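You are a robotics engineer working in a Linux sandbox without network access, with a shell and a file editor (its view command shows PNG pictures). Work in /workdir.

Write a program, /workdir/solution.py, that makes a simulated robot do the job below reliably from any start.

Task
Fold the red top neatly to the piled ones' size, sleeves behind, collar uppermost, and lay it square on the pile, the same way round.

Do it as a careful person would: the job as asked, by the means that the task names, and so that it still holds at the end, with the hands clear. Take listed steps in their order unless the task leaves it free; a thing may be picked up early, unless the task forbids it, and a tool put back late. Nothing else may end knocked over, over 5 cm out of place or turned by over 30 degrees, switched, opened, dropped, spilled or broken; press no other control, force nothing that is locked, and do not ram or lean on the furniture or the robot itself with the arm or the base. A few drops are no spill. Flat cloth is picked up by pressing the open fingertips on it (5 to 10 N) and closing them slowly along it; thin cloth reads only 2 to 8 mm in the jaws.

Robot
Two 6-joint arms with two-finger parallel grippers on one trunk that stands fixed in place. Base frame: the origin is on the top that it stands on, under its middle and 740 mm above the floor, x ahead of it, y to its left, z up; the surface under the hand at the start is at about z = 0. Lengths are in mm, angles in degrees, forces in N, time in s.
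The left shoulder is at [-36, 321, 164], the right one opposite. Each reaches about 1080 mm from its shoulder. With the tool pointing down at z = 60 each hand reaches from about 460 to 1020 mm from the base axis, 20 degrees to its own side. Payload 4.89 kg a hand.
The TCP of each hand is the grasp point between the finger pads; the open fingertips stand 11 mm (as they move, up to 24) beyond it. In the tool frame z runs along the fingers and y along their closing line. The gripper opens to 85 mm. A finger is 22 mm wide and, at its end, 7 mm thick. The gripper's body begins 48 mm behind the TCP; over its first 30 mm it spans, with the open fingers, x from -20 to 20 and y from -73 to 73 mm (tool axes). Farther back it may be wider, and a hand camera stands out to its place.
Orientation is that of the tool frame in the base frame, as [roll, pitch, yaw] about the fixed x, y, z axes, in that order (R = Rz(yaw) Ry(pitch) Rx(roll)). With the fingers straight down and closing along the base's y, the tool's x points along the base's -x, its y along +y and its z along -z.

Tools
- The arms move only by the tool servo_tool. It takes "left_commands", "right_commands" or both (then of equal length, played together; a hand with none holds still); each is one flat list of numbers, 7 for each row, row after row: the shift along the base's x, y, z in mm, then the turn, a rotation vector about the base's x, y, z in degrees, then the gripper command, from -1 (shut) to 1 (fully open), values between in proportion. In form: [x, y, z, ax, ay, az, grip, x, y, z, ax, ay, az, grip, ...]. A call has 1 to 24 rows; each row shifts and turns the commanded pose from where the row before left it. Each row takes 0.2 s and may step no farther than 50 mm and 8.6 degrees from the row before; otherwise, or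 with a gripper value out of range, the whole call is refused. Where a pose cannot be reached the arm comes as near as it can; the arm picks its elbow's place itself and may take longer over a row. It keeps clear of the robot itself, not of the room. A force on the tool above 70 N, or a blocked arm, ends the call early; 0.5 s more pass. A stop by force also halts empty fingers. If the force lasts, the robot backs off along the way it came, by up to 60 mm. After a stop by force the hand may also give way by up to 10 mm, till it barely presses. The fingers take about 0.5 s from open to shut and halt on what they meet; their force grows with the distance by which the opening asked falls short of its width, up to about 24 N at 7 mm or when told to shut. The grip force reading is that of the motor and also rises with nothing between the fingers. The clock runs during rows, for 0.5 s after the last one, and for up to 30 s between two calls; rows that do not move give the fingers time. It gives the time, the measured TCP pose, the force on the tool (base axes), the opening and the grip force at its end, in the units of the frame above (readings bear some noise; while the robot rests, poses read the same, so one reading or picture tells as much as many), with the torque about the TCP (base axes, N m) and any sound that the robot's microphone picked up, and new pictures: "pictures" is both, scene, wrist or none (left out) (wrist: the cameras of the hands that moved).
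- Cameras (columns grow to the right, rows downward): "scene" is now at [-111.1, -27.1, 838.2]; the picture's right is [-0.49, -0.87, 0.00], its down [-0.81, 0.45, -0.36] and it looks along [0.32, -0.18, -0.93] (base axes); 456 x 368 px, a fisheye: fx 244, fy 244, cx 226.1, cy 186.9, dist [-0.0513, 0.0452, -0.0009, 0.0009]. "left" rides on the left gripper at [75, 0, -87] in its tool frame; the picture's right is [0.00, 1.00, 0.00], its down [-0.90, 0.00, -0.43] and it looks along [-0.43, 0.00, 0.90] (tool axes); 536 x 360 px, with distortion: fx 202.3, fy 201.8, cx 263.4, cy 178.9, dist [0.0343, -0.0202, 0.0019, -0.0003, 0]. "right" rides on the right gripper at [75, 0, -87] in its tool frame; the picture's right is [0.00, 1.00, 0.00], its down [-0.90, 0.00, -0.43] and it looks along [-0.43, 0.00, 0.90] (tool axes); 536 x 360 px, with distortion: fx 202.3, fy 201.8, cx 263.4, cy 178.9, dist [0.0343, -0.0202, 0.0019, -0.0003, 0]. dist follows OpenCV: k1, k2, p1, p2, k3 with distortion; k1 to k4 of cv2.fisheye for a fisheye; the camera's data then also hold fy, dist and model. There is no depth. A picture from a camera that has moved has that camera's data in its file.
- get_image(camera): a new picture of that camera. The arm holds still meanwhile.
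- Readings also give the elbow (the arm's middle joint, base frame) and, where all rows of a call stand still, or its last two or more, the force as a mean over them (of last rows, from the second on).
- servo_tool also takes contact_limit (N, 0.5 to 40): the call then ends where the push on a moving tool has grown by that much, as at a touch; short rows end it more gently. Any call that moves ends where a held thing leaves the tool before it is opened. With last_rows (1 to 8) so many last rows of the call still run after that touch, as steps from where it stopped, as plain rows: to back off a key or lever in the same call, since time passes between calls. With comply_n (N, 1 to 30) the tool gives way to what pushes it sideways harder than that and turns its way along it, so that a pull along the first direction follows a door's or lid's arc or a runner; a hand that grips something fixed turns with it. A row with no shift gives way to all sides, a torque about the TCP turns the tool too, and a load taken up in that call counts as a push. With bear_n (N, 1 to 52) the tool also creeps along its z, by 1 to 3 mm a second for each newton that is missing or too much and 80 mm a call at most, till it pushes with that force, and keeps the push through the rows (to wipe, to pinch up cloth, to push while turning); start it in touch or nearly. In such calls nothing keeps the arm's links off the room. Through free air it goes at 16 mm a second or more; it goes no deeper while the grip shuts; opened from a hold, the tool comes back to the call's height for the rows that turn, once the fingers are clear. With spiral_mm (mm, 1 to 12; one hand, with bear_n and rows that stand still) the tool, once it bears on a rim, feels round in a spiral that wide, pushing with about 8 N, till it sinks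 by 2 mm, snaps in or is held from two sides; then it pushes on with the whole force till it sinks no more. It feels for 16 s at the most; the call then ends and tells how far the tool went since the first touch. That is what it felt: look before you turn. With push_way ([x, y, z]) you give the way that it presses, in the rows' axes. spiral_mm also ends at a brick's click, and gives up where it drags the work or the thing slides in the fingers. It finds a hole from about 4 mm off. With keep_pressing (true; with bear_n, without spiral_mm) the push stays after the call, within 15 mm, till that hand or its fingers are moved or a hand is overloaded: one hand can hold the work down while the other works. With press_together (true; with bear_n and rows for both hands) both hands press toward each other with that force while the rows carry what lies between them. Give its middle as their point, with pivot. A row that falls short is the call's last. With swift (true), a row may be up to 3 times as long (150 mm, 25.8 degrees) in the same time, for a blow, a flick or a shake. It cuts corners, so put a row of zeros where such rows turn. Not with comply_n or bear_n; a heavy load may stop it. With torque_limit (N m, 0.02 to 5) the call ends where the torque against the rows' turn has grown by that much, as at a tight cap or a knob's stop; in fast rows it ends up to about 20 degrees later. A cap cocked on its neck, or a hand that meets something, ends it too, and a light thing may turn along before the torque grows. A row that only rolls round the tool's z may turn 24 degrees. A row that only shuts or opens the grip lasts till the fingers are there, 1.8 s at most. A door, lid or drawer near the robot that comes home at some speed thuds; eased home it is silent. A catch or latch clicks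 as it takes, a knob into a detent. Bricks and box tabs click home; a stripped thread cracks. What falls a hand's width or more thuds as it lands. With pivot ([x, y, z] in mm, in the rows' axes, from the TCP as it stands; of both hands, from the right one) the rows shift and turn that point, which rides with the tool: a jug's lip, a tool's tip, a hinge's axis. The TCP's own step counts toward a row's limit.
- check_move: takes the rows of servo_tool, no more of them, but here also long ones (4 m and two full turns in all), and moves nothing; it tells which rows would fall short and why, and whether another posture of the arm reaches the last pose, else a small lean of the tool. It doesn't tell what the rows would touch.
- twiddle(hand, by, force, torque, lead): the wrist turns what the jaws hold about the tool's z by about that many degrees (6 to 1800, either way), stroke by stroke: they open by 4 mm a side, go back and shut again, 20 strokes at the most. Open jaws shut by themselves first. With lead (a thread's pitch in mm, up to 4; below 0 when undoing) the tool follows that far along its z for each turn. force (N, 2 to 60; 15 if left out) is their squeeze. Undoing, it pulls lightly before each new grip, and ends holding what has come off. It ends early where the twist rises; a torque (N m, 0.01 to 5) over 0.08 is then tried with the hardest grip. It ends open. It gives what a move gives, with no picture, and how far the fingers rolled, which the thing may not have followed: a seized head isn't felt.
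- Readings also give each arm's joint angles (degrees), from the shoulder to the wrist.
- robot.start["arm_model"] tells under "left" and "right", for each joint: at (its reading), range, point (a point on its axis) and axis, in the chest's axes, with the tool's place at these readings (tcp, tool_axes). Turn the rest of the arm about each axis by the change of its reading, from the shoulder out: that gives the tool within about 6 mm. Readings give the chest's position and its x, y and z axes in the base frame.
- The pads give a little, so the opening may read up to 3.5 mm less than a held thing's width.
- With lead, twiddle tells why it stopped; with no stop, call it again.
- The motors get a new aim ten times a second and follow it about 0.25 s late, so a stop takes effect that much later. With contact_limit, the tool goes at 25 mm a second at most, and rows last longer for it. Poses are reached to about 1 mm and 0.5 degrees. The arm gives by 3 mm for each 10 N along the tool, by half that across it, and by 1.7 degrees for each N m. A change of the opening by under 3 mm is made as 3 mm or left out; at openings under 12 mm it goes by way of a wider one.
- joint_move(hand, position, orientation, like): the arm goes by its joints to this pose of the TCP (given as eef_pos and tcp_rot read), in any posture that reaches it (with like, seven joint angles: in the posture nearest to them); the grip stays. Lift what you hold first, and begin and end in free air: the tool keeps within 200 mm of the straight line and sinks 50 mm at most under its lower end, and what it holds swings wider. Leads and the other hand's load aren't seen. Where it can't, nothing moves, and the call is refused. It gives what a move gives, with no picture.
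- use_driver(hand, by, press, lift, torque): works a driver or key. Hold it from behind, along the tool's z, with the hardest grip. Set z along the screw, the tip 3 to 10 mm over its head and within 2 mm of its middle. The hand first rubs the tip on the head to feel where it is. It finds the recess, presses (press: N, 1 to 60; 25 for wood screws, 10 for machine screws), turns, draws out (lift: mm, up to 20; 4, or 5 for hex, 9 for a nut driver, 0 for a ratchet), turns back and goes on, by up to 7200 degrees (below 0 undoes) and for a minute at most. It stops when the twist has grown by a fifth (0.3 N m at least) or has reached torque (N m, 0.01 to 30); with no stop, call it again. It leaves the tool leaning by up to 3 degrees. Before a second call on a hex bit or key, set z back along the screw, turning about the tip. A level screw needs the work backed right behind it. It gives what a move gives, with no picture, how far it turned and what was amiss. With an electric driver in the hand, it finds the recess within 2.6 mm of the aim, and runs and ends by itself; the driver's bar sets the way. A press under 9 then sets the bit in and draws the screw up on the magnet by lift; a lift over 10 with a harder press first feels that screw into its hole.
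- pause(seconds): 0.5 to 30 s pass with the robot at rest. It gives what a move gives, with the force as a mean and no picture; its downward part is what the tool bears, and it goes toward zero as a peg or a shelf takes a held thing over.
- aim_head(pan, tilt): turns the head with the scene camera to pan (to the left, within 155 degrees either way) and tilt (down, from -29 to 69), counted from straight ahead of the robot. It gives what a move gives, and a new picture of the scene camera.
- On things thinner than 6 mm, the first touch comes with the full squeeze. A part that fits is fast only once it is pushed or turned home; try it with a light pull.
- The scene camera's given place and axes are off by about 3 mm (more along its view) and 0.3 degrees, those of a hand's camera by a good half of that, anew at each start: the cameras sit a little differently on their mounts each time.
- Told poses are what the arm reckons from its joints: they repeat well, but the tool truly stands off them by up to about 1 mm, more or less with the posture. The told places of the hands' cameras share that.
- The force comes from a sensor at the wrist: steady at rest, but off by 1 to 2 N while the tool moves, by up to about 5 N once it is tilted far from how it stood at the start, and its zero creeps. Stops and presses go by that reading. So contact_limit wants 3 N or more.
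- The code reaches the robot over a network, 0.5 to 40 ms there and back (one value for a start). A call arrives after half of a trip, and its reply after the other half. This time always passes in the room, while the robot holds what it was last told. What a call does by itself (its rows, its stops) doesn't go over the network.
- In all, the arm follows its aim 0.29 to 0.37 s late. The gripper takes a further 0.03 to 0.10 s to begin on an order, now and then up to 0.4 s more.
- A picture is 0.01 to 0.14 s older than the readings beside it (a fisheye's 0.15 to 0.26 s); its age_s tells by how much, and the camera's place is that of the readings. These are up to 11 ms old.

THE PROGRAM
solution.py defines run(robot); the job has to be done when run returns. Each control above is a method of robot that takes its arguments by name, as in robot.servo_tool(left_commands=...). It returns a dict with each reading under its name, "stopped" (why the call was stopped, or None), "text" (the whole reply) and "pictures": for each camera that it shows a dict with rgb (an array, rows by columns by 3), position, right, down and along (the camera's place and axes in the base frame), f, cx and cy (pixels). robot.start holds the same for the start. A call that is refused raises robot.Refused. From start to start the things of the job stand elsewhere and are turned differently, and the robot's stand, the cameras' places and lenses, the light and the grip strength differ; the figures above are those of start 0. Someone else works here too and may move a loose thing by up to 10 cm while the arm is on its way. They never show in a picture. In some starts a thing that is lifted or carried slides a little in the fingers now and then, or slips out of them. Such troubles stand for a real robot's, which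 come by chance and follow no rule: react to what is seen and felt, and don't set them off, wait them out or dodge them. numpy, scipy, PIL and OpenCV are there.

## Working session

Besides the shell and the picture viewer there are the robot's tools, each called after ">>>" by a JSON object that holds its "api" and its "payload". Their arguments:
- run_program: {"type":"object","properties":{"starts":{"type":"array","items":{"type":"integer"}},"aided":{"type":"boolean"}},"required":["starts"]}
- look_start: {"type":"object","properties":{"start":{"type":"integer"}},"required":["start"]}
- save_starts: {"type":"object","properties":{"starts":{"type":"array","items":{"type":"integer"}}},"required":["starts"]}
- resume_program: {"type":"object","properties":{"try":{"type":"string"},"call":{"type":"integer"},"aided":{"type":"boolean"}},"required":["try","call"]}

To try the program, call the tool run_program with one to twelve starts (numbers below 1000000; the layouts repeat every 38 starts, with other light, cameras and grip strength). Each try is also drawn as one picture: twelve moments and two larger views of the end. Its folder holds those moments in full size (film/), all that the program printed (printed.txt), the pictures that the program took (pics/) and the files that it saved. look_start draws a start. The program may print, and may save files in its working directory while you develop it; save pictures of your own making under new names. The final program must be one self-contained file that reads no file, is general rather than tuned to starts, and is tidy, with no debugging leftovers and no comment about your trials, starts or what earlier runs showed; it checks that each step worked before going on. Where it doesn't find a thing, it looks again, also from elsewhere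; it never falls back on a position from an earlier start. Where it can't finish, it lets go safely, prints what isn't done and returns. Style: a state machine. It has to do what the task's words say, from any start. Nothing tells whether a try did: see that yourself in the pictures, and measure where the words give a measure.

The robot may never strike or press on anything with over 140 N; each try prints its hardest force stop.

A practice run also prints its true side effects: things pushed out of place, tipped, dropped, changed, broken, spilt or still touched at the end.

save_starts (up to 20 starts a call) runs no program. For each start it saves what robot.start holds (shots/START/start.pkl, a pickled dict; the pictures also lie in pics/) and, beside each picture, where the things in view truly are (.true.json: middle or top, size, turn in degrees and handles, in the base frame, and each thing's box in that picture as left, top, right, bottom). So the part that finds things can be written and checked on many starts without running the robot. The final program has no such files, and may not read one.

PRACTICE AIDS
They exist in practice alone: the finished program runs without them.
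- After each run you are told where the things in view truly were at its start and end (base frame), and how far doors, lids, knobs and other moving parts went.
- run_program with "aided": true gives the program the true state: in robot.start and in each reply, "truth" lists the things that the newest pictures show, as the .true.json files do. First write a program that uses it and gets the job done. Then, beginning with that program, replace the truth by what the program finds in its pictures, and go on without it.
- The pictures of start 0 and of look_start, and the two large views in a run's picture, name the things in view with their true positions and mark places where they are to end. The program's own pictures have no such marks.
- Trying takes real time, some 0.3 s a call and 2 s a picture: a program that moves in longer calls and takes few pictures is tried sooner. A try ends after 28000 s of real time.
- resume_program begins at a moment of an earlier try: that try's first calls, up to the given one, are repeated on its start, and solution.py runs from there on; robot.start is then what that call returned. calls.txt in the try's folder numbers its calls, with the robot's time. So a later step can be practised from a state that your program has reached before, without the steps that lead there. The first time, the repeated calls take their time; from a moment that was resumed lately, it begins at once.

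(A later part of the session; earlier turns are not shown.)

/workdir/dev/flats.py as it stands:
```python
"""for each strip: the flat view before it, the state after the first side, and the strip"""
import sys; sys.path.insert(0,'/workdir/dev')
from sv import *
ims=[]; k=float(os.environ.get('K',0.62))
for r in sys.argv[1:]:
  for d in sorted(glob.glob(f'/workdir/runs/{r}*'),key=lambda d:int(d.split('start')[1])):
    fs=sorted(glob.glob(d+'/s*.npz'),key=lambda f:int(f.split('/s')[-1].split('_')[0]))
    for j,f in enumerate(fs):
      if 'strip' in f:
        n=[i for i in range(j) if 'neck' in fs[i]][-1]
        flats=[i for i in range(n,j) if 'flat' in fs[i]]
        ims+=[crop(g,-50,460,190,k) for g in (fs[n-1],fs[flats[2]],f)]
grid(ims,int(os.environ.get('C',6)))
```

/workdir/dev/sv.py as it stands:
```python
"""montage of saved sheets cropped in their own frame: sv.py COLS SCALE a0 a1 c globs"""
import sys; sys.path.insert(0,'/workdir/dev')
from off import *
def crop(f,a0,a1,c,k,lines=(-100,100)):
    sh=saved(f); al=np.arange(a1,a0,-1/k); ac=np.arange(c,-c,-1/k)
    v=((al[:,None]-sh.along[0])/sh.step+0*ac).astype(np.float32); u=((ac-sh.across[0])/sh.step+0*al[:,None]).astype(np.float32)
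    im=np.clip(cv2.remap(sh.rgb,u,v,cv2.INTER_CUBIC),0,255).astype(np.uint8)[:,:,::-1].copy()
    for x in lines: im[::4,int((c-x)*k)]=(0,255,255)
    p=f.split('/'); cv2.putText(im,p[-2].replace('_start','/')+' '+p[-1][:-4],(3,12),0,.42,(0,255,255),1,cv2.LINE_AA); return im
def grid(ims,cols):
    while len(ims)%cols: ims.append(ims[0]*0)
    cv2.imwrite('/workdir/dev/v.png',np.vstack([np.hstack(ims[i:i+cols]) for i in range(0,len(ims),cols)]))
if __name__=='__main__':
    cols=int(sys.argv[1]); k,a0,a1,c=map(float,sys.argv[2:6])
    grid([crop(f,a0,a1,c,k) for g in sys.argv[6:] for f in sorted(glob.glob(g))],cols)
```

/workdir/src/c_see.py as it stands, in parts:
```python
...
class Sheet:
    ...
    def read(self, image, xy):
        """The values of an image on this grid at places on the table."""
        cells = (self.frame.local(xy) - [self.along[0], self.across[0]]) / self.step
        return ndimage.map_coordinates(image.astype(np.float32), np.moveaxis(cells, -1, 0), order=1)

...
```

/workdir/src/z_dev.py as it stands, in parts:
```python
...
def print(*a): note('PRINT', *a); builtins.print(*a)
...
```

View /workdir/dev/v.png

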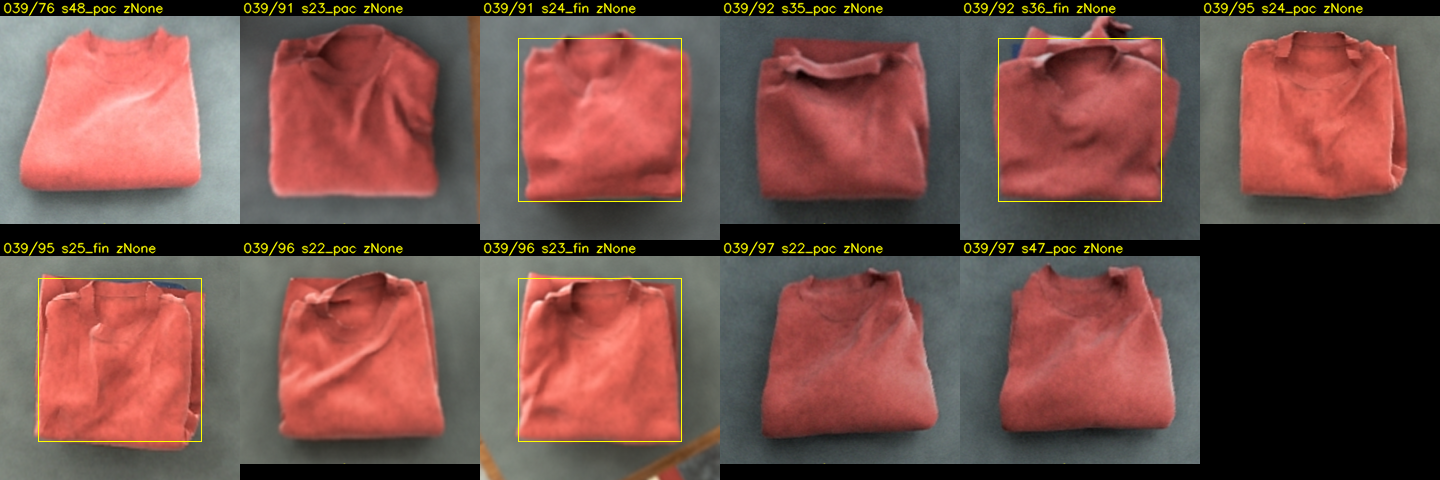

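```bash
cd /workdir; for n in 76 92 97; do echo == $n; grep -B7 -E "PRINT take_shoulders" runs/039_start$n/log.txt | cut -c1-170; done; echo; for f in runs/03[6-9]*/log.txt; do awk -v f=${f:5:11} '/^   shoulders/{s=$0; k=0} s&&/^#/{k++; w=""; for(i=1;i<=NF;i++) if($i~/^w[0-9]/) w=w" "$i; o=o" |"w} /^STATE|^PRINT/{if(s){print f, s, o}; s="";o=""}' $f; done | cut -c1-150; K=0.6 C=6 python3 dev/flats.py 039_start76 039_start97 039_start92
```

```text
== 76
#69 servo5 t=170.1 r=3444 [448. 470. 348.] w60.0 f[-0. -1. -0.] [539. -89. 264.] w84.7 f[ 0. -1. -0.]
sides [ 89.  90.  95.  98.  99. 101. 101. 102. 101. 101.  99. 101. 102. 105. 107. 107. 108.] [ 81.  95. 101. 104. 106. 106. 106. 106. 103. 100.  98.  95.  91.  86.  82.  
   shoulders 60.0 [366. 373.] hang 373.5
   plans [('left+right', 4, 20)]
#70 servo11 t=174.1 r=3450 [ 343. -122.   47.] w49.9 f[ 0. -0.  0.] [ 407. -230.   50.] w50.5 f[-0.  0. -1.]
#71 servo5 t=181.0 r=3549 [ 365. -109.   28.] w2.0 f[-1. -1. 10.] [ 428. -217.   28.] w1.7 f[-0.  0. -0.]
#72 servo6 t=182.9 r=3578 [ 279. -164.  131.] w2.0 f[ 0. -0. -1.] [ 346. -274.  140.] w0.0 f[ 0.  0. -1.]
PRINT take_shoulders: the cloth slipped out of the fingers
== 92
#237 servo6 t=553.4 r=6326 [451. 469. 349.] w60.0 f[-1. -1.  0.] [228. -29. 267.] w85.2 f[0. 0. 0.]
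sides [ 92.  95.  98. 101. 102. 101.  99.  99.  99.  99.  96.  99. 101.  99.  99. 101. 108.] [ 98. 101. 103. 105. 106. 106. 104. 103.  98.  94.  91.  91.  92.  91.  90.  
   shoulders 65.0 [359. 351.] hang 370.0
   plans [('left+right', 4, 22)]
#238 servo6 t=556.0 r=6331 [251. 118.  48.] w50.0 f[-0. -0.  1.] [362.  50.  48.] w50.3 f[-1.  0.  1.]
#239 servo5 t=562.5 r=6376 [240.  96.  27.] w2.4 f[ 2. -1.  6.] [352.  28.  29.] w2.4 f[-1. -1. 12.]
#240 servo6 t=564.4 r=6389 [291. 198. 138.] w2.4 f[-0. -2.  0.] [404. 130. 131.] w0.0 f[-0. -0. -0.]
PRINT take_shoulders: the cloth slipped out of the fingers
== 97
#262 servo8 t=629.2 r=6867 [450. 467. 349.] w60.4 f[ 0. -0. -0.] [492. -66. 265.] w84.8 f[ 0. -0.  0.]
sides [93. 95. 96. 96. 96. 96. 95. 96. 96. 98. 96. 96. 94. 95. 96. 96. 95.] [ 97. 100. 101. 103. 104. 104. 104. 103. 103. 102.  98.  95.  98. 103. 106. 107. 109.] true ne
   shoulders 65.0 [372. 374.] hang 376.0
   plans [('left+right', 3, 25)]
#263 servo11 t=633.0 r=6871 [290. -92.  48.] w50.2 f[0. 0. 0.] [ 354. -204.   50.] w50.2 f[0. 0. 1.]
#264 servo5 t=635.5 r=6888 [312. -80.  26.] w2.3 f[-0.  0.  3.] [ 377. -191.   28.] w0.0 f[-0.  0.  4.]
#265 servo4 t=637.8 r=6905 [312. -79. 100.] w60.4 f[0. 0. 0.] [ 376. -192.  102.] w60.1 f[0. 0. 0.]
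PRINT take_shoulders: a pinch caught no cloth

036_start53    shoulders 65.0 [374. 366.] hang 359.0  | w50.0 w50.0 | w3.6 w2.4 | w2.8 w2.4
036_start55    shoulders 63.0 [369. 359.] hang 362.0  | w50.0 w49.6 | w7.6 w3.2 | w2.8 w2.8
036_start56    shoulders 65.0 [367. 352.] hang 365.5  | w50.3 w49.6 | w3.6 w3.2 | w3.2 w2.7
036_start57    shoulders 65.0 [359. 358.] hang 370.5  | w50.0 w50.0 | w3.2 w5.2 | w3.2 w2.4
037_start62    shoulders 65.0 [375. 371.] hang 377.0  | w49.9 w50.4 | w3.1 w1.6 | w2.9 w1.6
038_start69    shoulders 63.0 [365. 347.] hang 368.0  | w50.5 w49.5 | w2.3 w3.3 | w2.3 w3.3
038_start70    shoulders 65.0 [355. 341.] hang 339.0  | w50.4 w50.0 | w3.2 w2.8 | w3.2 w2.8
038_start71    shoulders 65.0 [368. 357.] hang 363.5  | w50.2 w50.5 | w3.6 w1.3 | w3.6 w1.3
038_start72    shoulders 65.0 [373. 351.] hang 363.0  | w50.2 w50.2 | w5.0 w2.3 | w2.3 w2.3
038_start73    shoulders 65.0 [350. 359.] hang 337.5  | w50.4 w50.1 | w4.5 w2.5 | w2.5 w2.5
038_start73    shoulders 65.0 [365. 354.] hang 368.5  | w50.1 w50.4 | w3.1 w2.5 | w3.1 w2.5
038_start75    shoulders 65.0 [368. 356.] hang 378.0  | w50.4 w50.4 | w2.9 w3.2 | w2.9 w2.9
039_start76    shoulders 60.0 [366. 373.] hang 373.5  | w49.9 w50.5 | w2.0 w1.7 | w2.0 w0.0
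039_start76    shoulders 65.0 [372. 371.] hang 375.5  | w50.5 w50.5 | w3.2 w3.5 | w2.9 w3.5
039_start91    shoulders 65.0 [359. 366.] hang 375.5  | w50.2 w50.2 | w2.3 w2.3 | w2.3 w2.3
039_start92    shoulders 65.0 [361. 351.] hang 377.0  | w50.0 w50.0 | w3.6 w6.0 | w3.2 w2.7
039_start92    shoulders 65.0 [359. 351.] hang 370.0  | w50.0 w50.3 | w2.4 w2.4 | w2.4 w0.0
039_start95    shoulders 65.0 [355. 366.] hang 370.5  | w50.3 w50.0 | w3.7 w1.9 | w3.3 w1.9
039_start96    shoulders 65.0 [361. 354.] hang 375.5  | w49.6 w50.4 | w3.6 w4.3 | w3.6 w3.1
039_start97    shoulders 65.0 [366. 367.] hang 381.5  | w49.5 w50.2 | w4.0 w3.6 | w3.3 w3.6
039_start97    shoulders 65.0 [376. 377.] hang 380.5  | w50.8 w50.5 | w2.6 w2.6 | w2.6 w2.3
039_start97    shoulders 65.0 [372. 374.] hang 376.0  | w50.2 w50.2 | w2.3 w0.0 | w60.4 w60.1
```

View /workdir/dev/v.png

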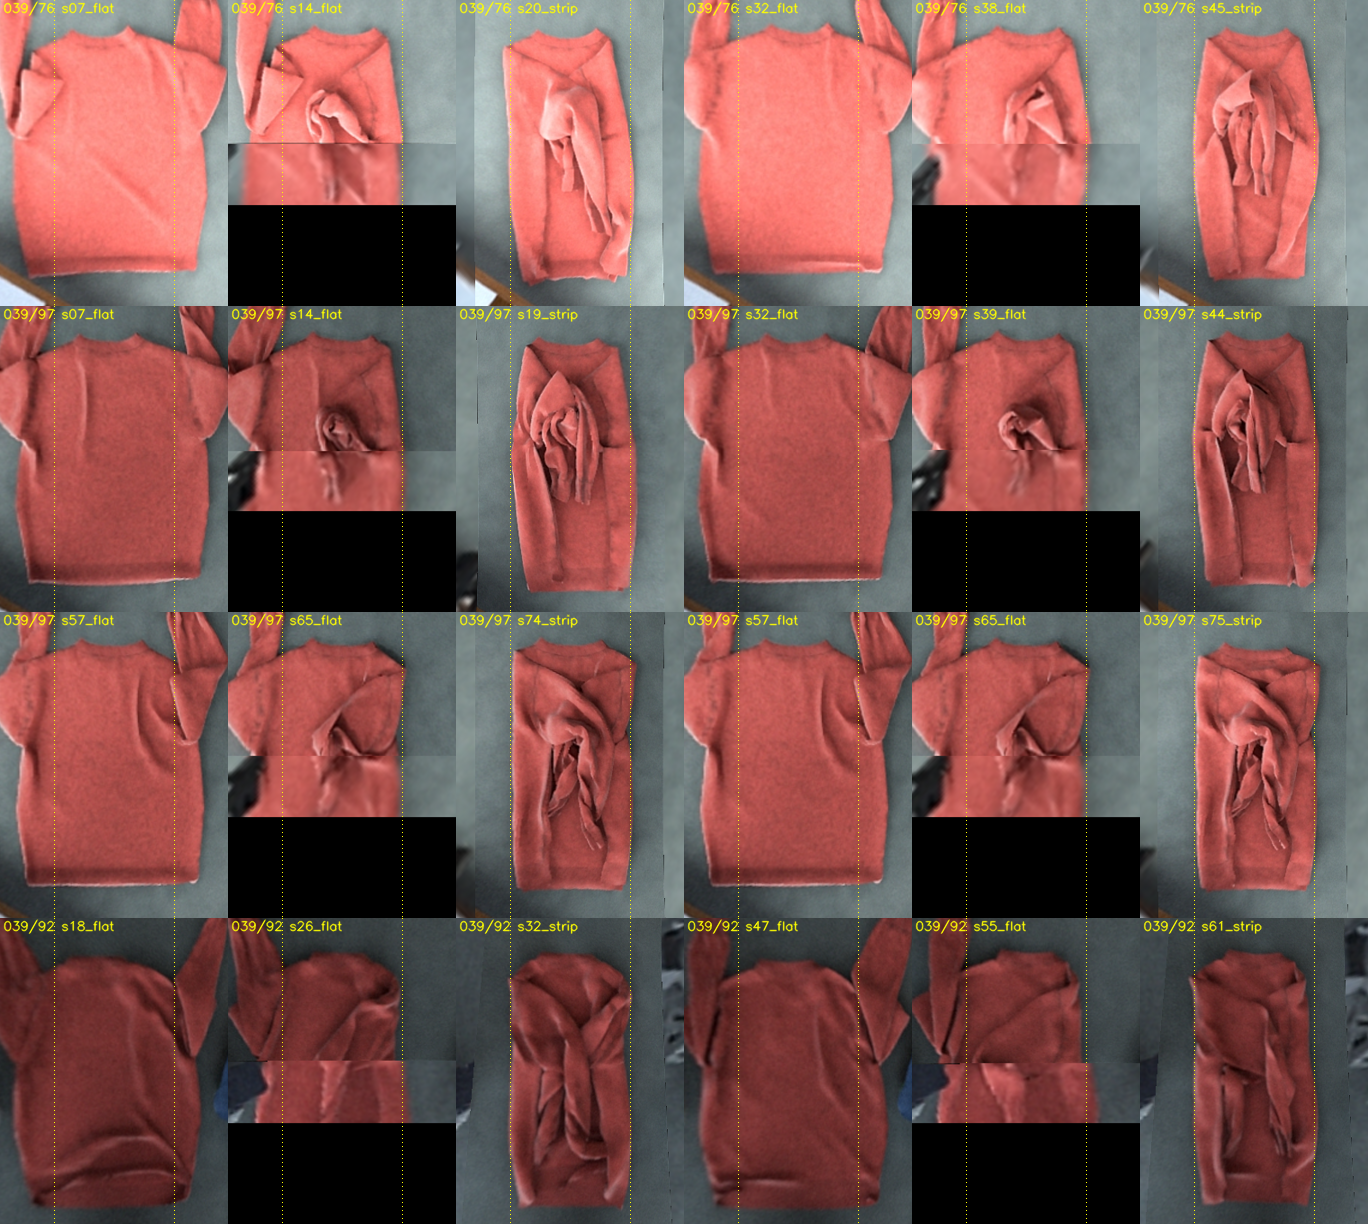

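```bash
cd /workdir; cat > /tmp/pz.py <<'EOF'
import re,glob,numpy as np,collections
R=collections.defaultdict(list)
for f in sorted(glob.glob('/workdir/runs/03[5-9]*/log.txt')):
    st=None; prev=None; pend=[]
    for l in open(f):
        if l.startswith('STATE'): st=l.split()[1]
        m=re.findall(r'\[([^\]]*)\] w(-?[\d.]+) f\[([^\]]*)\]',l) if l.startswith('#') else None
        if m and len(m)==2:
            cur=[(np.array(a.split(),float),float(w),np.array(c.split(),float)) for a,w,c in m]
            for p in pend: p.append(cur[p[1]][1])
            pend=[]
            if prev:
                for h in (0,1):
                    if prev[h][1]>30 and cur[h][1]<15 and cur[h][0][2]<110:
                        r=[f[14:25],h,cur[h][1],cur[h][2][2]-prev[h][2][2],cur[h][0]]; R[st].append(r); pend.append(r)
            prev=cur
for st,L in R.items():
    F=np.array([r[3] for r in L]); W=np.array([r[2] for r in L])
    print(st,len(L),'f',np.percentile(F,(0,10,50,90,100)),'w',np.percentile(W,(0,10,50,90,100)))
    for r in L:
        if r[2]<0.6 or (len(r)>5 and r[5]<0.6): print('    BAD',r)
for st in('take_shoulders','lay_on_pile'):
    print(st,[(r[0][-2:],r[1],r[2],int(r[3])) for r in R[st] if r[0][:3]>='038'])
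EOF
python3 /tmp/pz.py; grep -A22 "^package -0.3" runs/039_start92/log.txt | cut -c1-170
```

```text
take_heap 62 f [-1.   0.   1.  12.9 20. ] w [ 0.    0.28  6.    9.99 14.3 ]
    BAD ['035_start51', 0, 0.0, np.float64(0.0), array([ 693., -214.,   26.]), 30.1]
    BAD ['035_start51', 0, 0.0, np.float64(-1.0), array([ 700., -215.,   27.]), 30.1]
    BAD ['035_start51', 0, 0.0, np.float64(0.0), array([ 699., -216.,   27.]), 30.1]
    BAD ['035_start51', 0, 0.0, np.float64(-1.0), array([ 700., -215.,   27.]), 30.1]
    BAD ['035_start51', 0, 0.0, np.float64(-1.0), array([ 700., -216.,   27.]), 30.1]
    BAD ['035_start51', 0, 0.0, np.float64(0.0), array([ 700., -215.,   27.]), 30.1]
    BAD ['035_start51', 0, 0.0, np.float64(-1.0), array([ 701., -215.,   28.])]
hand_over 136 f [-2.  0.  3.  7. 11.] w [3.8  4.4  5.55 7.6  8.9 ]
take_hem 156 f [ 1.   3.   5.   7.5 28. ] w [1.9 2.3 2.8 3.6 6.4]
take_cuff 74 f [-1. -1.  0.  3.  6.] w [ 3.8  4.3  5.6  7.2 13.5]
fold_corner 63 f [ 0.   3.   7.   9.8 16. ] w [0.   2.   3.1  4.08 5.3 ]
    BAD ['036_start54', 1, 0.0, np.float64(6.0), array([  53., -123.,   28.]), 60.0]
take_shoulders 60 f [ 1.   3.   7.   9.1 12. ] w [0.   1.88 3.2  5.51 7.6 ]
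    BAD ['039_start76', 1, 1.7, np.float64(1.0), array([ 428., -217.,   28.]), 0.0]
    BAD ['039_start92', 1, 2.4, np.float64(11.0), array([352.,  28.,  29.]), 0.0]
    BAD ['039_start97', 1, 0.0, np.float64(3.0), array([ 377., -191.,   28.]), 60.1]
lay_on_pile 21 f [15. 16. 18. 22. 23.] w [ 7.2  7.6  8.4 10.4 13.7]
clear_shoulder 21 f [ 1.  1.  5. 13. 18.] w [11.1 11.2 11.5 11.6 11.8]
turn_over 16 f [-1.  -1.   0.   4.5  6. ] w [4.3 4.4 6.  7.7 9.2]
take_shoulders [('69', 0, 2.3, 6), ('69', 1, 3.3, 7), ('70', 0, 3.2, 6), ('70', 1, 2.8, 10), ('71', 0, 3.6, 9), ('71', 1, 1.3, 6), ('72', 0, 5.0, 8), ('72', 1, 2.3, 5), ('73', 0, 4.5, 9), ('73', 1, 2.5, 8), ('73', 0, 3.1, 5), ('73', 1, 2.5, 6), ('75', 0, 2.9, 7), ('75', 1, 3.2, 6), ('76', 0, 2.0, 10), ('76', 1, 1.7, 1), ('76', 0, 3.2, 7), ('76', 1, 3.5, 9), ('91', 0, 2.3, 3), ('91', 1, 2.3, 2), ('92', 0, 3.6, 7), ('92', 1, 6.0, 3), ('92', 0, 2.4, 5), ('92', 1, 2.4, 11), ('95', 0, 3.7, 12), ('95', 1, 1.9, 6), ('96', 0, 3.6, 7), ('96', 1, 4.3, 9), ('97', 0, 4.0, 7), ('97', 1, 3.6, 8), ('97', 0, 2.6, 6), ('97', 1, 2.6, 9), ('97', 0, 2.3, 3), ('97', 1, 0.0, 3)]
lay_on_pile [('69', 0, 9.2, 20), ('70', 0, 11.2, 22), ('70', 1, 7.6, 23), ('71', 0, 7.9, 17), ('72', 0, 8.2, 20), ('73', 1, 8.1, 16), ('75', 0, 13.7, 21), ('91', 0, 7.6, 17), ('91', 1, 10.3, 19), ('92', 0, 8.8, 18), ('92', 1, 8.3, 17), ('96', 1, 7.2, 16)]
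package -0.3 204.0 217.2 out 3.2 pile 199.5 198.7
   at [-0.  4.]
   flaws [74. 21. 41.]
   plans [('left+right', 10, 18)]
#139 servo7 t=324.9 r=4404 [218.  63.  47.] w60.4 f[-1. -0.  2.] [331.   3.  46.] w60.9 f[-1.  0.  0.]
#140 servo5 t=328.0 r=4455 [205.  36.  32.] w8.8 f[-2.  1. 20.] [319. -23.  32.] w8.3 f[-1.  3. 17.]
#141 servo15 t=331.6 r=4511 [ 348. -250.  263.] w8.0 f[ 0. -1.  0.] [ 450. -343.  263.] w7.7 f[-1.  1.  0.]
   pile shift [0. 0.]
#142 servo16 t=335.7 r=4559 [495. -89.  90.] w8.0 f[-1. -1.  1.] [ 591. -178.   90.] w7.1 f[-0.  1.  2.]
#143 servo5 t=337.4 r=4574 [522. -59. 186.] w60.0 f[-1. -0.  0.] [ 619. -148.  185.] w60.4 f[-0.  1.  1.]
STATE verify
   sight right 349.4 0.0
#144 servo6 t=339.7 r=4581 [449. 469. 349.] w60.0 f[-0. -1.  1.] [ 494. -186.  356.] w85.2 f[-0. -0. -0.]
#145 servo3 t=342.1 r=4584 [449. 469. 349.] w60.0 f[-1. -1.  1.] [ 451. -472.  340.] w85.2 f[-1.  0.  0.]
   measured [232. 231.] [ 2. 25. 10.  4.] fill 81.9
package -1.0 232.8 231.6 out 24.8 pile 199.5 198.7
FINAL [14. -7.] astray 31.0 0.0 true neck None
   flaws [133. 166. 110. 124.  10.]
PRINT verify: not neat enough: what sticks out is at 166% of the limit
STATE start_over
#146 servo1 t=344.0 r=4585 [450. 469. 349.] w60.0 f[-1. -1.  1.] [ 449. -473.  340.] w85.2 f[-0.  1.  0.]
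STATE take_heap
   plans [('left', 0, 36), ('right', 8, 36)]
```

```bash
cd /workdir; python3 - <<'EOF'
import re,glob,cv2,numpy as np
d='runs/039_start92/'
L=open(d+'log.txt').read()
i=L.index('package -0.3'); ns=[int(x) for x in re.findall(r'^#(\d+) ',L[i:],re.M)][:8]
fs=[f for f in sorted(glob.glob(d+'pics/*.png')) if ns[0]-1<=int(f.split('/')[-1][:3])<=ns[-1]]
print([f.split('/')[-1] for f in fs])
ims=[cv2.resize(cv2.imread(f),(520,400)) for f in fs][:9]
ims.append(cv2.resize(cv2.imread(d+'s36_final.png'),(520,400)))
while len(ims)%3: ims.append(ims[0]*0)
cv2.imwrite('dev/v.png',np.clip(np.vstack([np.hstack(ims[k:k+3]) for k in range(0,len(ims),3)])*1.4,0,255).astype(np.uint8))
EOF
```

```text
['141_left.png', '141_right.png', '141_scene.png']
```

View /workdir/dev/v.png

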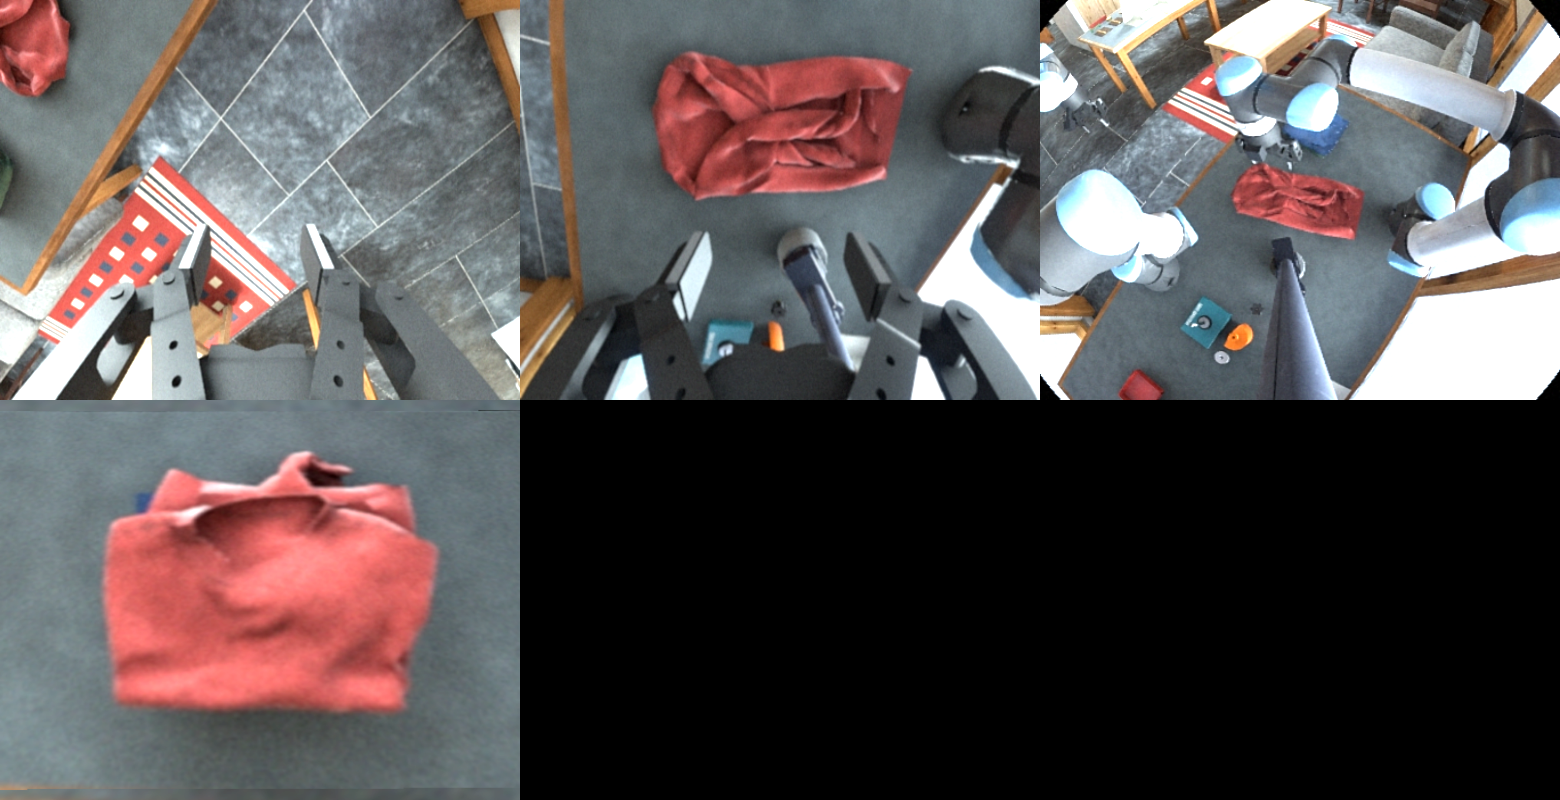

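```bash
cd /workdir; python3 - <<'EOF'
import cv2,numpy as np,glob
def g(d,a,b): return [f for f in sorted(glob.glob(f'runs/{d}/s*.png')) if a<=int(f.split('/s')[-1][:2])<=b and ('crease' in f)]
fs=g('039_start97',8,18)+g('039_start76',33,44)+g('038_start73',9,17)+g('039_start92',20,31)
ims=[]
for f in fs:
    i=cv2.imread(f); i=cv2.resize(i,(290,int(290*i.shape[0]/i.shape[1])),interpolation=cv2.INTER_CUBIC)[:200]; i=np.clip(np.pad(i,((0,200-i.shape[0]),(0,0),(0,0)))*1.25,0,255).astype(np.uint8)
    cv2.putText(i,f[14:20],(2,12),0,.45,(0,255,255)); ims.append(i)
while len(ims)%6: ims.append(ims[0]*0)
cv2.imwrite('/workdir/dev/v.png',np.vstack([np.hstack(ims[k:k+6]) for k in range(0,len(ims),6)]))
EOF
grep -h "^cuff" runs/039_start{76,97,92}/log.txt runs/038_start7[0-3]/log.txt | tr -s ' ' | cut -c6-60 | paste - - - | head -24; K=0.6 C=6 python3 - <<'EOF'
import sys; sys.path.insert(0,'/workdir/dev')
from sv import *
import shutil; shutil.copy('/workdir/dev/v.png','/workdir/dev/v2.png')
fs=[f for r in ('039_start91','039_start95','039_start96','037_start62','036_start56','035_start38','035_start39','035_start44','035_start47','035_start49','035_start51','034_start21','034_start2','034_start12','034_start14','034_start36') for f in sorted(glob.glob(f'/workdir/runs/{r}/s*strip.npz'))[-1:]+sorted(glob.glob(f'/workdir/runs/{r}/s*final.npz'))[-1:]]
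grid([crop(f,-30,440,130,0.62) if 'strip' in f else crop(f,-130,135,130,0.8) for f in fs],8)
EOF
```

```text
-1 [ 473. -168.] [ 498. -162.] 177.1	1 [494. 137.] [520. 144.] 174.3	1 [492. 136.] [518. 140.] 172.9
-1 [ 482. -111.] [ 506. -106.] -169.5	1 [478. 136.] [504. 140.] 171.5	1 [478. 136.] [504. 140.] 171.6
-1 [482. -99.] [506. -94.] -163.8	1 [476. 130.] [502. 132.] 168.2	-1 [ 478. -193.] [ 504. -194.] 169.0
1 [482. 138.] [508. 136.] -172.7	-1 [ 483. -149.] [ 508. -138.] -178.4	1 [486. 116.] [512. 118.] 162.0
1 [486. 116.] [512. 118.] 162.0	-1 [ 483. -128.] [ 508. -116.] 179.1	1 [471. 153.] [496. 156.] 166.9
-1 [ 479. -176.] [ 504. -172.] 167.5	1 [482. 132.] [508. 138.] 169.4	1 [482. 132.] [508. 140.] 169.8
-1 [ 472. -141.] [ 498. -146.] -170.5	1 [497. 146.] [522. 154.] -179.8	-1 [ 490. -114.] [ 516. -116.] -164.7
1 [481. 131.] [506. 130.] -175.3	1 [479. 131.] [504. 128.] -176.0	-1 [ 450. -208.] [ 476. -202.] 166.1
1 [472. 124.] [498. 126.] 157.5	-1 [ 483. -147.] [ 508. -156.] -169.4	1 [479. 175.] [504. 176.] -164.2
-1 [ 463. -199.] [ 488. -194.] 162.4	1 [475. 174.] [500. 176.] -159.2	1 [476. 173.] [502. 172.] -159.6
-1 [ 471. -187.] [ 496. -180.] 163.4	1 [482. 117.] [508. 124.] 169.8	1 [483. 117.] [508. 122.] 169.7
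-1 [ 469. -173.] [ 494. -182.] -177.2	1 [485. 159.] [510. 160.] -164.1	-1 [ 473. -183.] [ 498. -188.] 158.7
1 [484. 137.] [508. 148.] -178.0	1 [484. 136.] [508. 146.] -179.2	-1 [ 452. -221.] [ 470. -242.] 143.6
1 [471. 107.] [496. 108.] 157.4	1 [472. 107.] [498. 110.] 158.0	-1 [ 464. -209.] [ 482. -228.] 156.8
1 [480. 169.] [506. 172.] -168.0	1 [480. 169.] [506. 174.] -167.7	-1 [ 484. -117.] [504. -98.] -158.2
1 [465. 101.] [492. 106.] 164.2	1 [466. 101.] [492. 106.] 164.2	-1 [ 480. -148.] [ 504. -134.] -170.7
1 [467. 127.] [492. 128.] 161.8	1 [469. 127.] [494. 128.] 162.5	Traceback (most recent call last):
  File "<stdin>", line 5, in <module>
  File "/workdir/dev/sv.py", line 12, in grid
    cv2.imwrite('/workdir/dev/v.png',np.vstack([np.hstack(ims[i:i+cols]) for i in range(0,len(ims),cols)]))
                                                ~~~~~~~~~^^^^^^^^^^^^^^^
    return _nx.concatenate(arrs, 1, dtype=dtype, casting=casting)
           ~~~~~~~~~~~~~~~^^^^^^^^^^^^^^^^^^^^^^^^^^^^^^^^^^^^^^^
ValueError: all the input array dimensions except for the concatenation axis must match exactly, but along dimension 0, the array at index 0 has size 292 and the array at index 1 has size 212
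```

View /workdir/dev/v2.png

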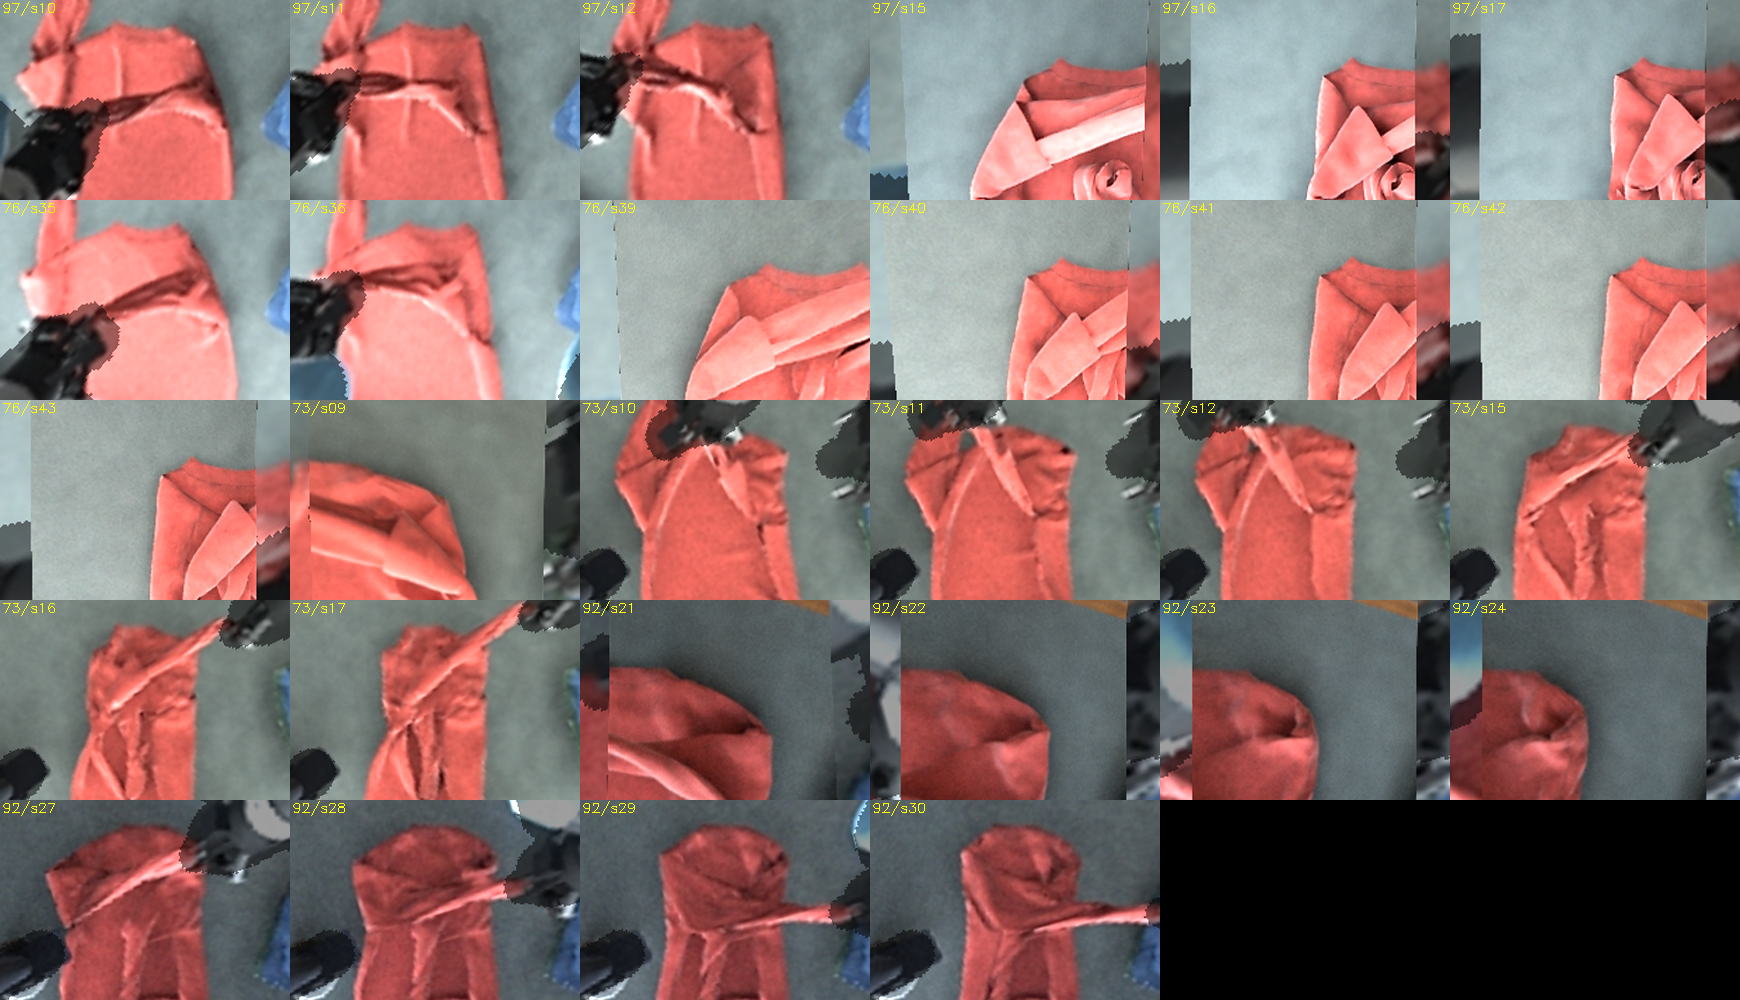

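View /workdir/dev/v.png

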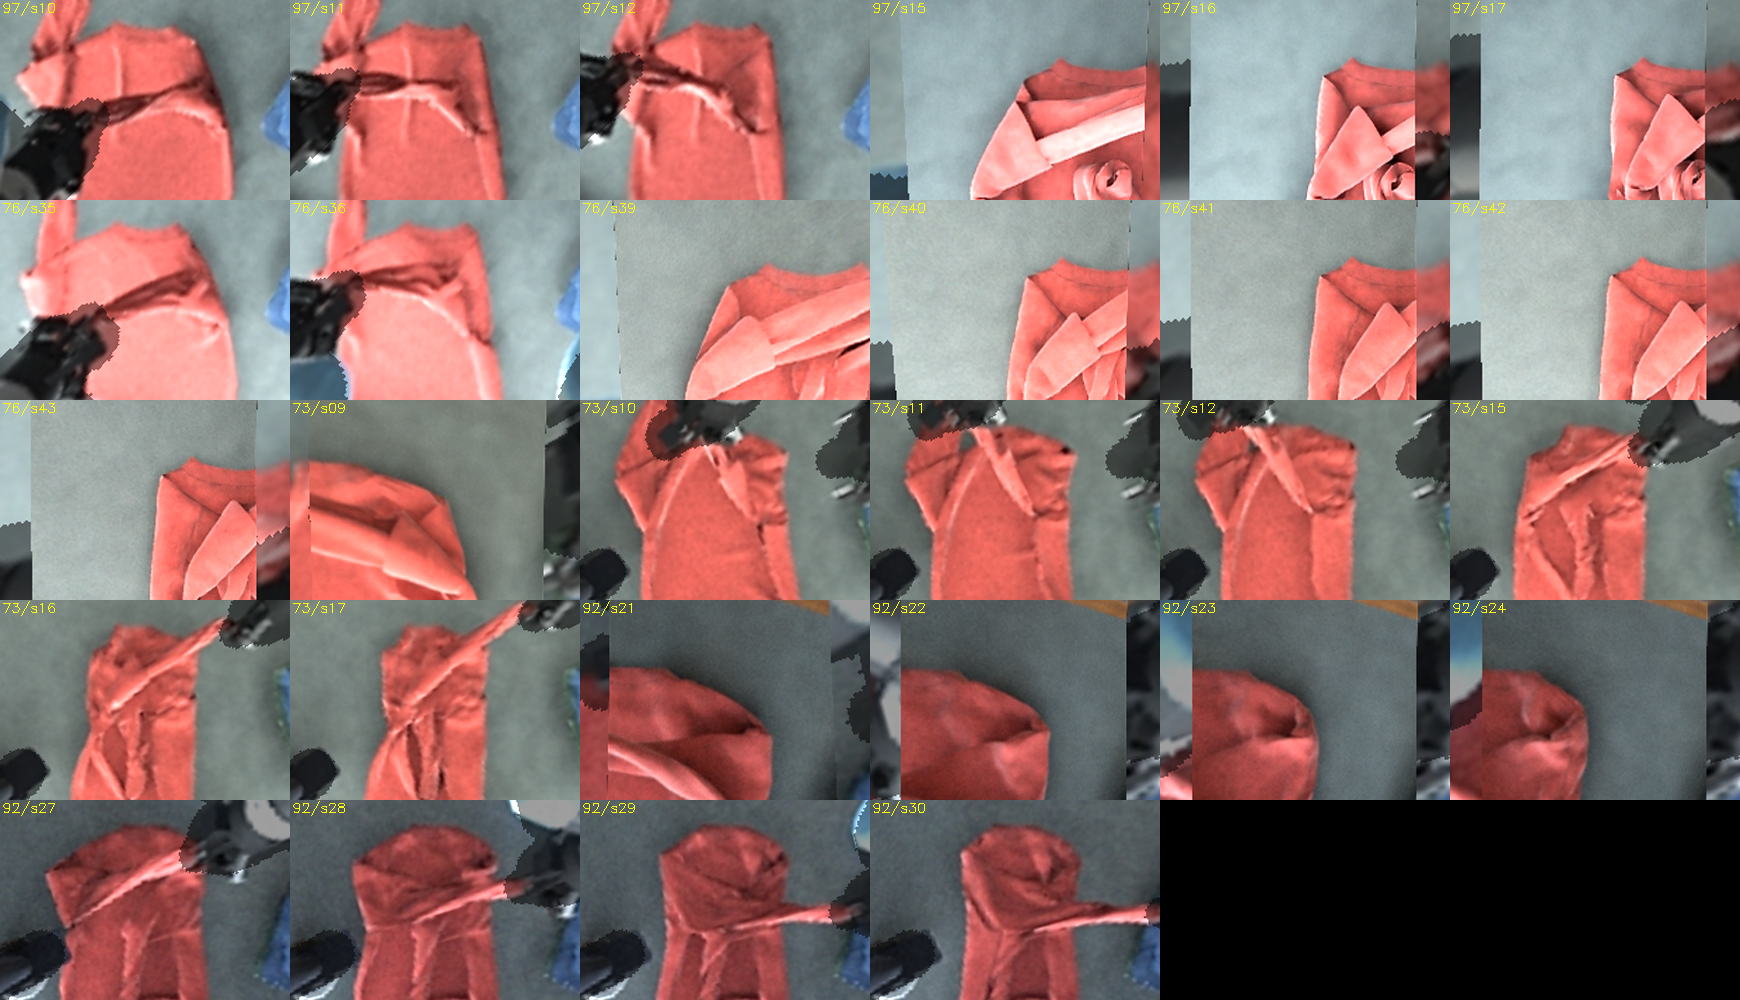

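```bash
cd /workdir; python3 - <<'EOF'
import sys; sys.path.insert(0,'/workdir/dev')
from sv import *
fs=[f for r in ('039_start91','039_start95','039_start96','037_start62','036_start56','035_start38','035_start39','035_start44','035_start47','035_start49','035_start51','034_start21','034_start2','034_start12','034_start14','034_start36') for f in sorted(glob.glob(f'/workdir/runs/{r}/s*strip.npz'))[-1:]+sorted(glob.glob(f'/workdir/runs/{r}/s*final.npz'))[-1:]]
ims=[crop(f,-30,440,130,0.66) if 'strip' in f else crop(f,-130,135,130,0.8) for f in fs]
ims=[np.pad(i,((0,320-i.shape[0]),(0,210-i.shape[1]),(0,0))) for i in ims]
grid(ims,8)
EOF
```

```text
(no output)
```

View /workdir/dev/v.png

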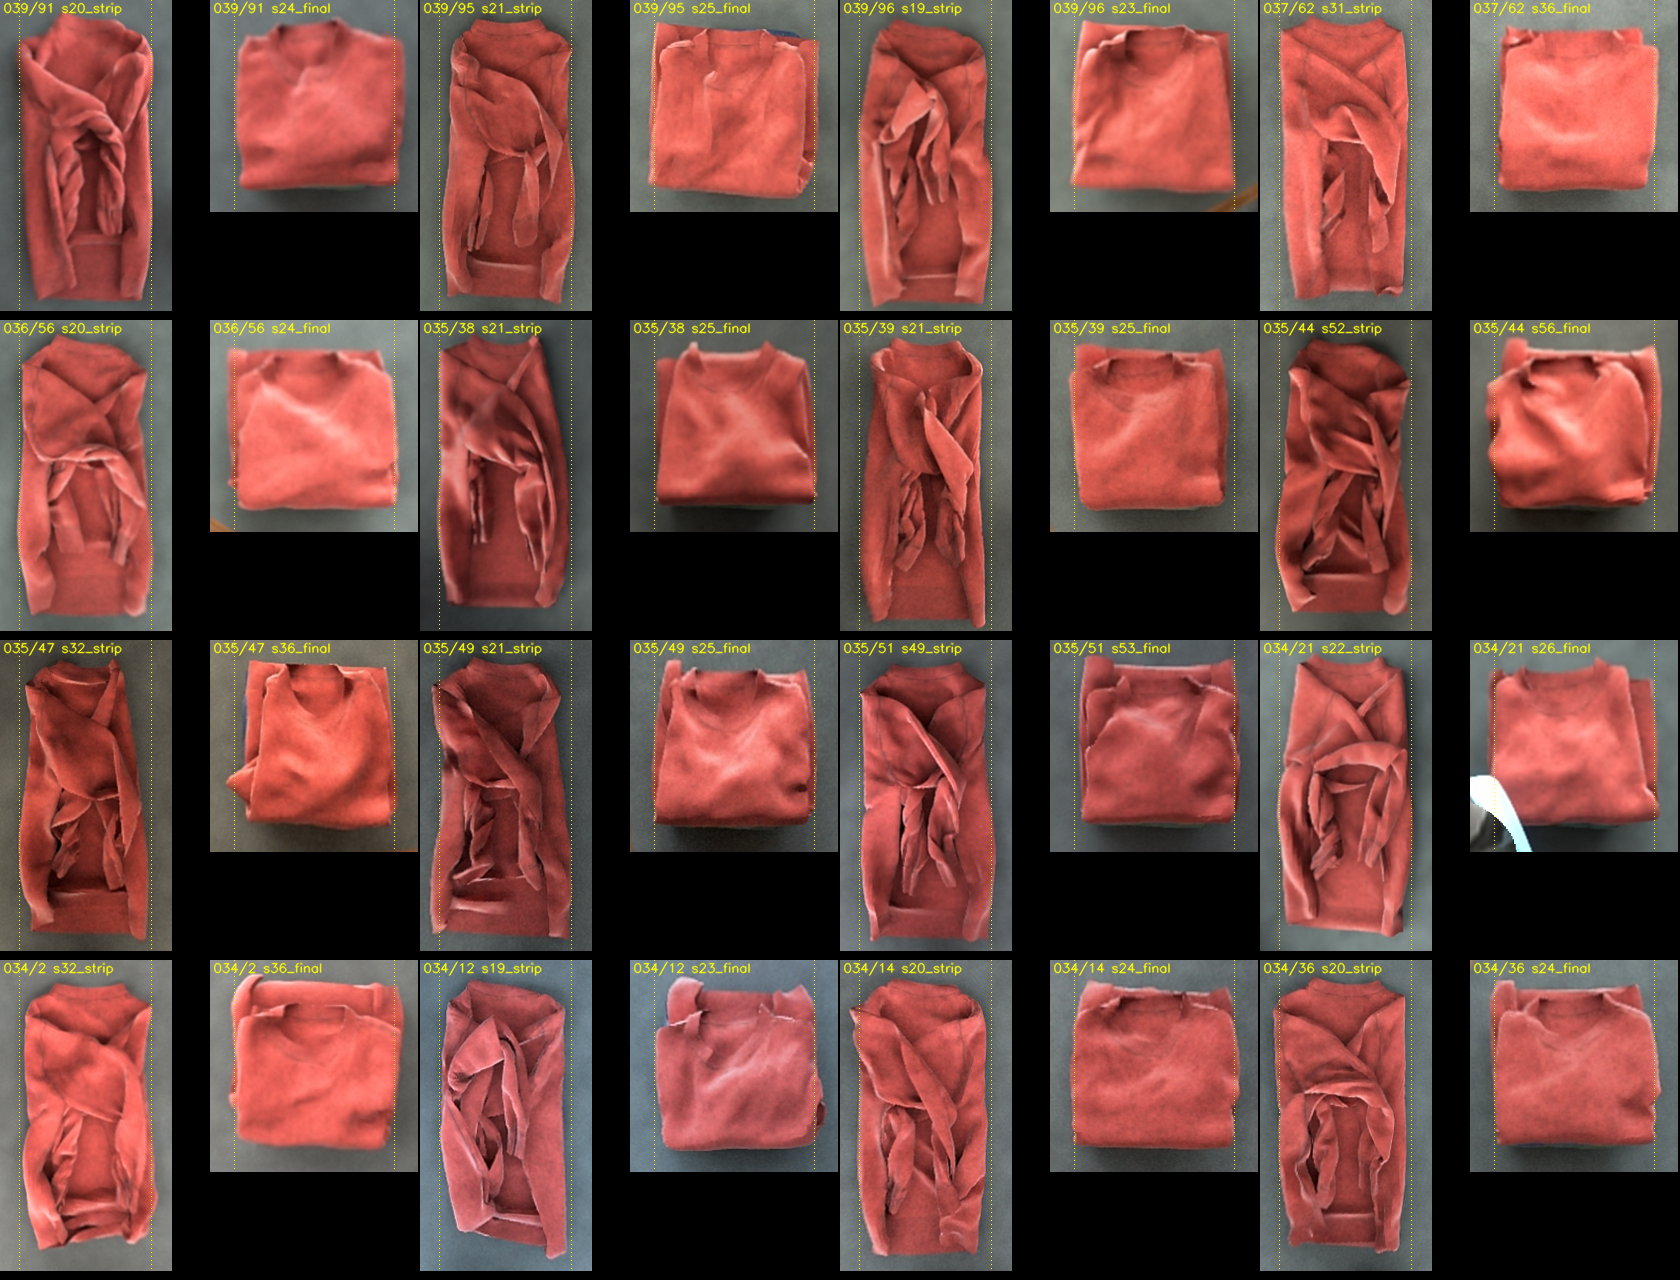

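```bash
cd /workdir; grep -B9 -A3 "PRINT stretch" runs/039_start76/log.txt | tr -s ' ' | cut -c1-170; grep "^place" runs/039_start76/log.txt; grep -c "PRINT stretch" runs/03[5-9]*/log.txt | grep -v ":0"
```

```text
tip [-71. 44.] -2 height 530
#112 servo20 t=273.2 r=4611 [449. 470. 349.] w60.9 f[-0. -1. -0.] [ 389. -374. 667.] w4.3 f[-0. 0. -1.]
tip [124. -10.] 31 height 641.0
hang 887.2
 plans [('left', 0, 40)]
#113 servo12 t=276.6 r=4640 [ 272. -169. 45.] w63.5 f[ 0. -0. 0.] [ 389. -374. 667.] w4.3 f[-0. 0. -1.]
#114 servo4 t=278.8 r=4659 [ 272. -168. 25.] w4.9 f[-0. -0. 0.] [ 389. -374. 667.] w4.3 f[-0. 0. -1.]
STATE stretch
 plan 972 -99 5.0 body-forearm left 5 12 [380. -45. 268.] [-52. -65.] [ 66. 39. 64. 28. 28. -108.]
PRINT stretch: there is no room for a move
STATE hang_again
STATE hand_over
#115 servo3 t=280.4 r=4676 [ 272. -168. 244.] w4.9 f[-0. -0. -0.] [ 389. -373. 667.] w4.3 f[-0. 0. -1.]
--
#118 servo5 t=285.2 r=4726 [ 272. -169. 244.] w4.9 f[ 0. -0. -1.] [ 450. -471. 350.] w60.0 f[-0. -0. -0.]
#119 servo22 t=290.6 r=4775 [ 47. 192. 554.] w4.3 f[ 0. -1. -1.] [ 450. -472. 350.] w60.0 f[-0. -1. -0.]
tip [-44. -31.] -7 height 530
hang 945.1
 plans [('right', 0, 40)]
#120 servo6 t=292.8 r=4788 [ 47. 192. 554.] w4.3 f[ 0. -1. -1.] [ 276. -140. 46.] w64.1 f[ 0. -0. -1.]
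#121 servo4 t=295.0 r=4803 [ 47. 192. 554.] w4.3 f[ 0. -1. -1.] [ 277. -140. 26.] w4.3 f[ 0. -0. -1.]
STATE stretch
 plan 393 -99 3.8 body-forearm left 4 12 [131. 206. 522.] [-71. -20.] [ 98. -18. 90. 19. 28. -85.]
PRINT stretch: there is no room for a move
STATE hang_again
STATE hand_over
#122 servo3 t=296.7 r=4816 [ 47. 192. 554.] w4.3 f[ 0. -1. -1.] [ 276. -140. 245.] w4.3 f[ 0. -1. -2.]
place lane 1 [ 220. -240.] 30.0 2
place lane -1 [700.  40.] -150.0 0
place trail right [200. -40.] -60.0 6
place trail left [ 240. -140.] 120.0 4
place hem [660. -20.] 180.0 0
runs/039_start76/log.txt:2
```

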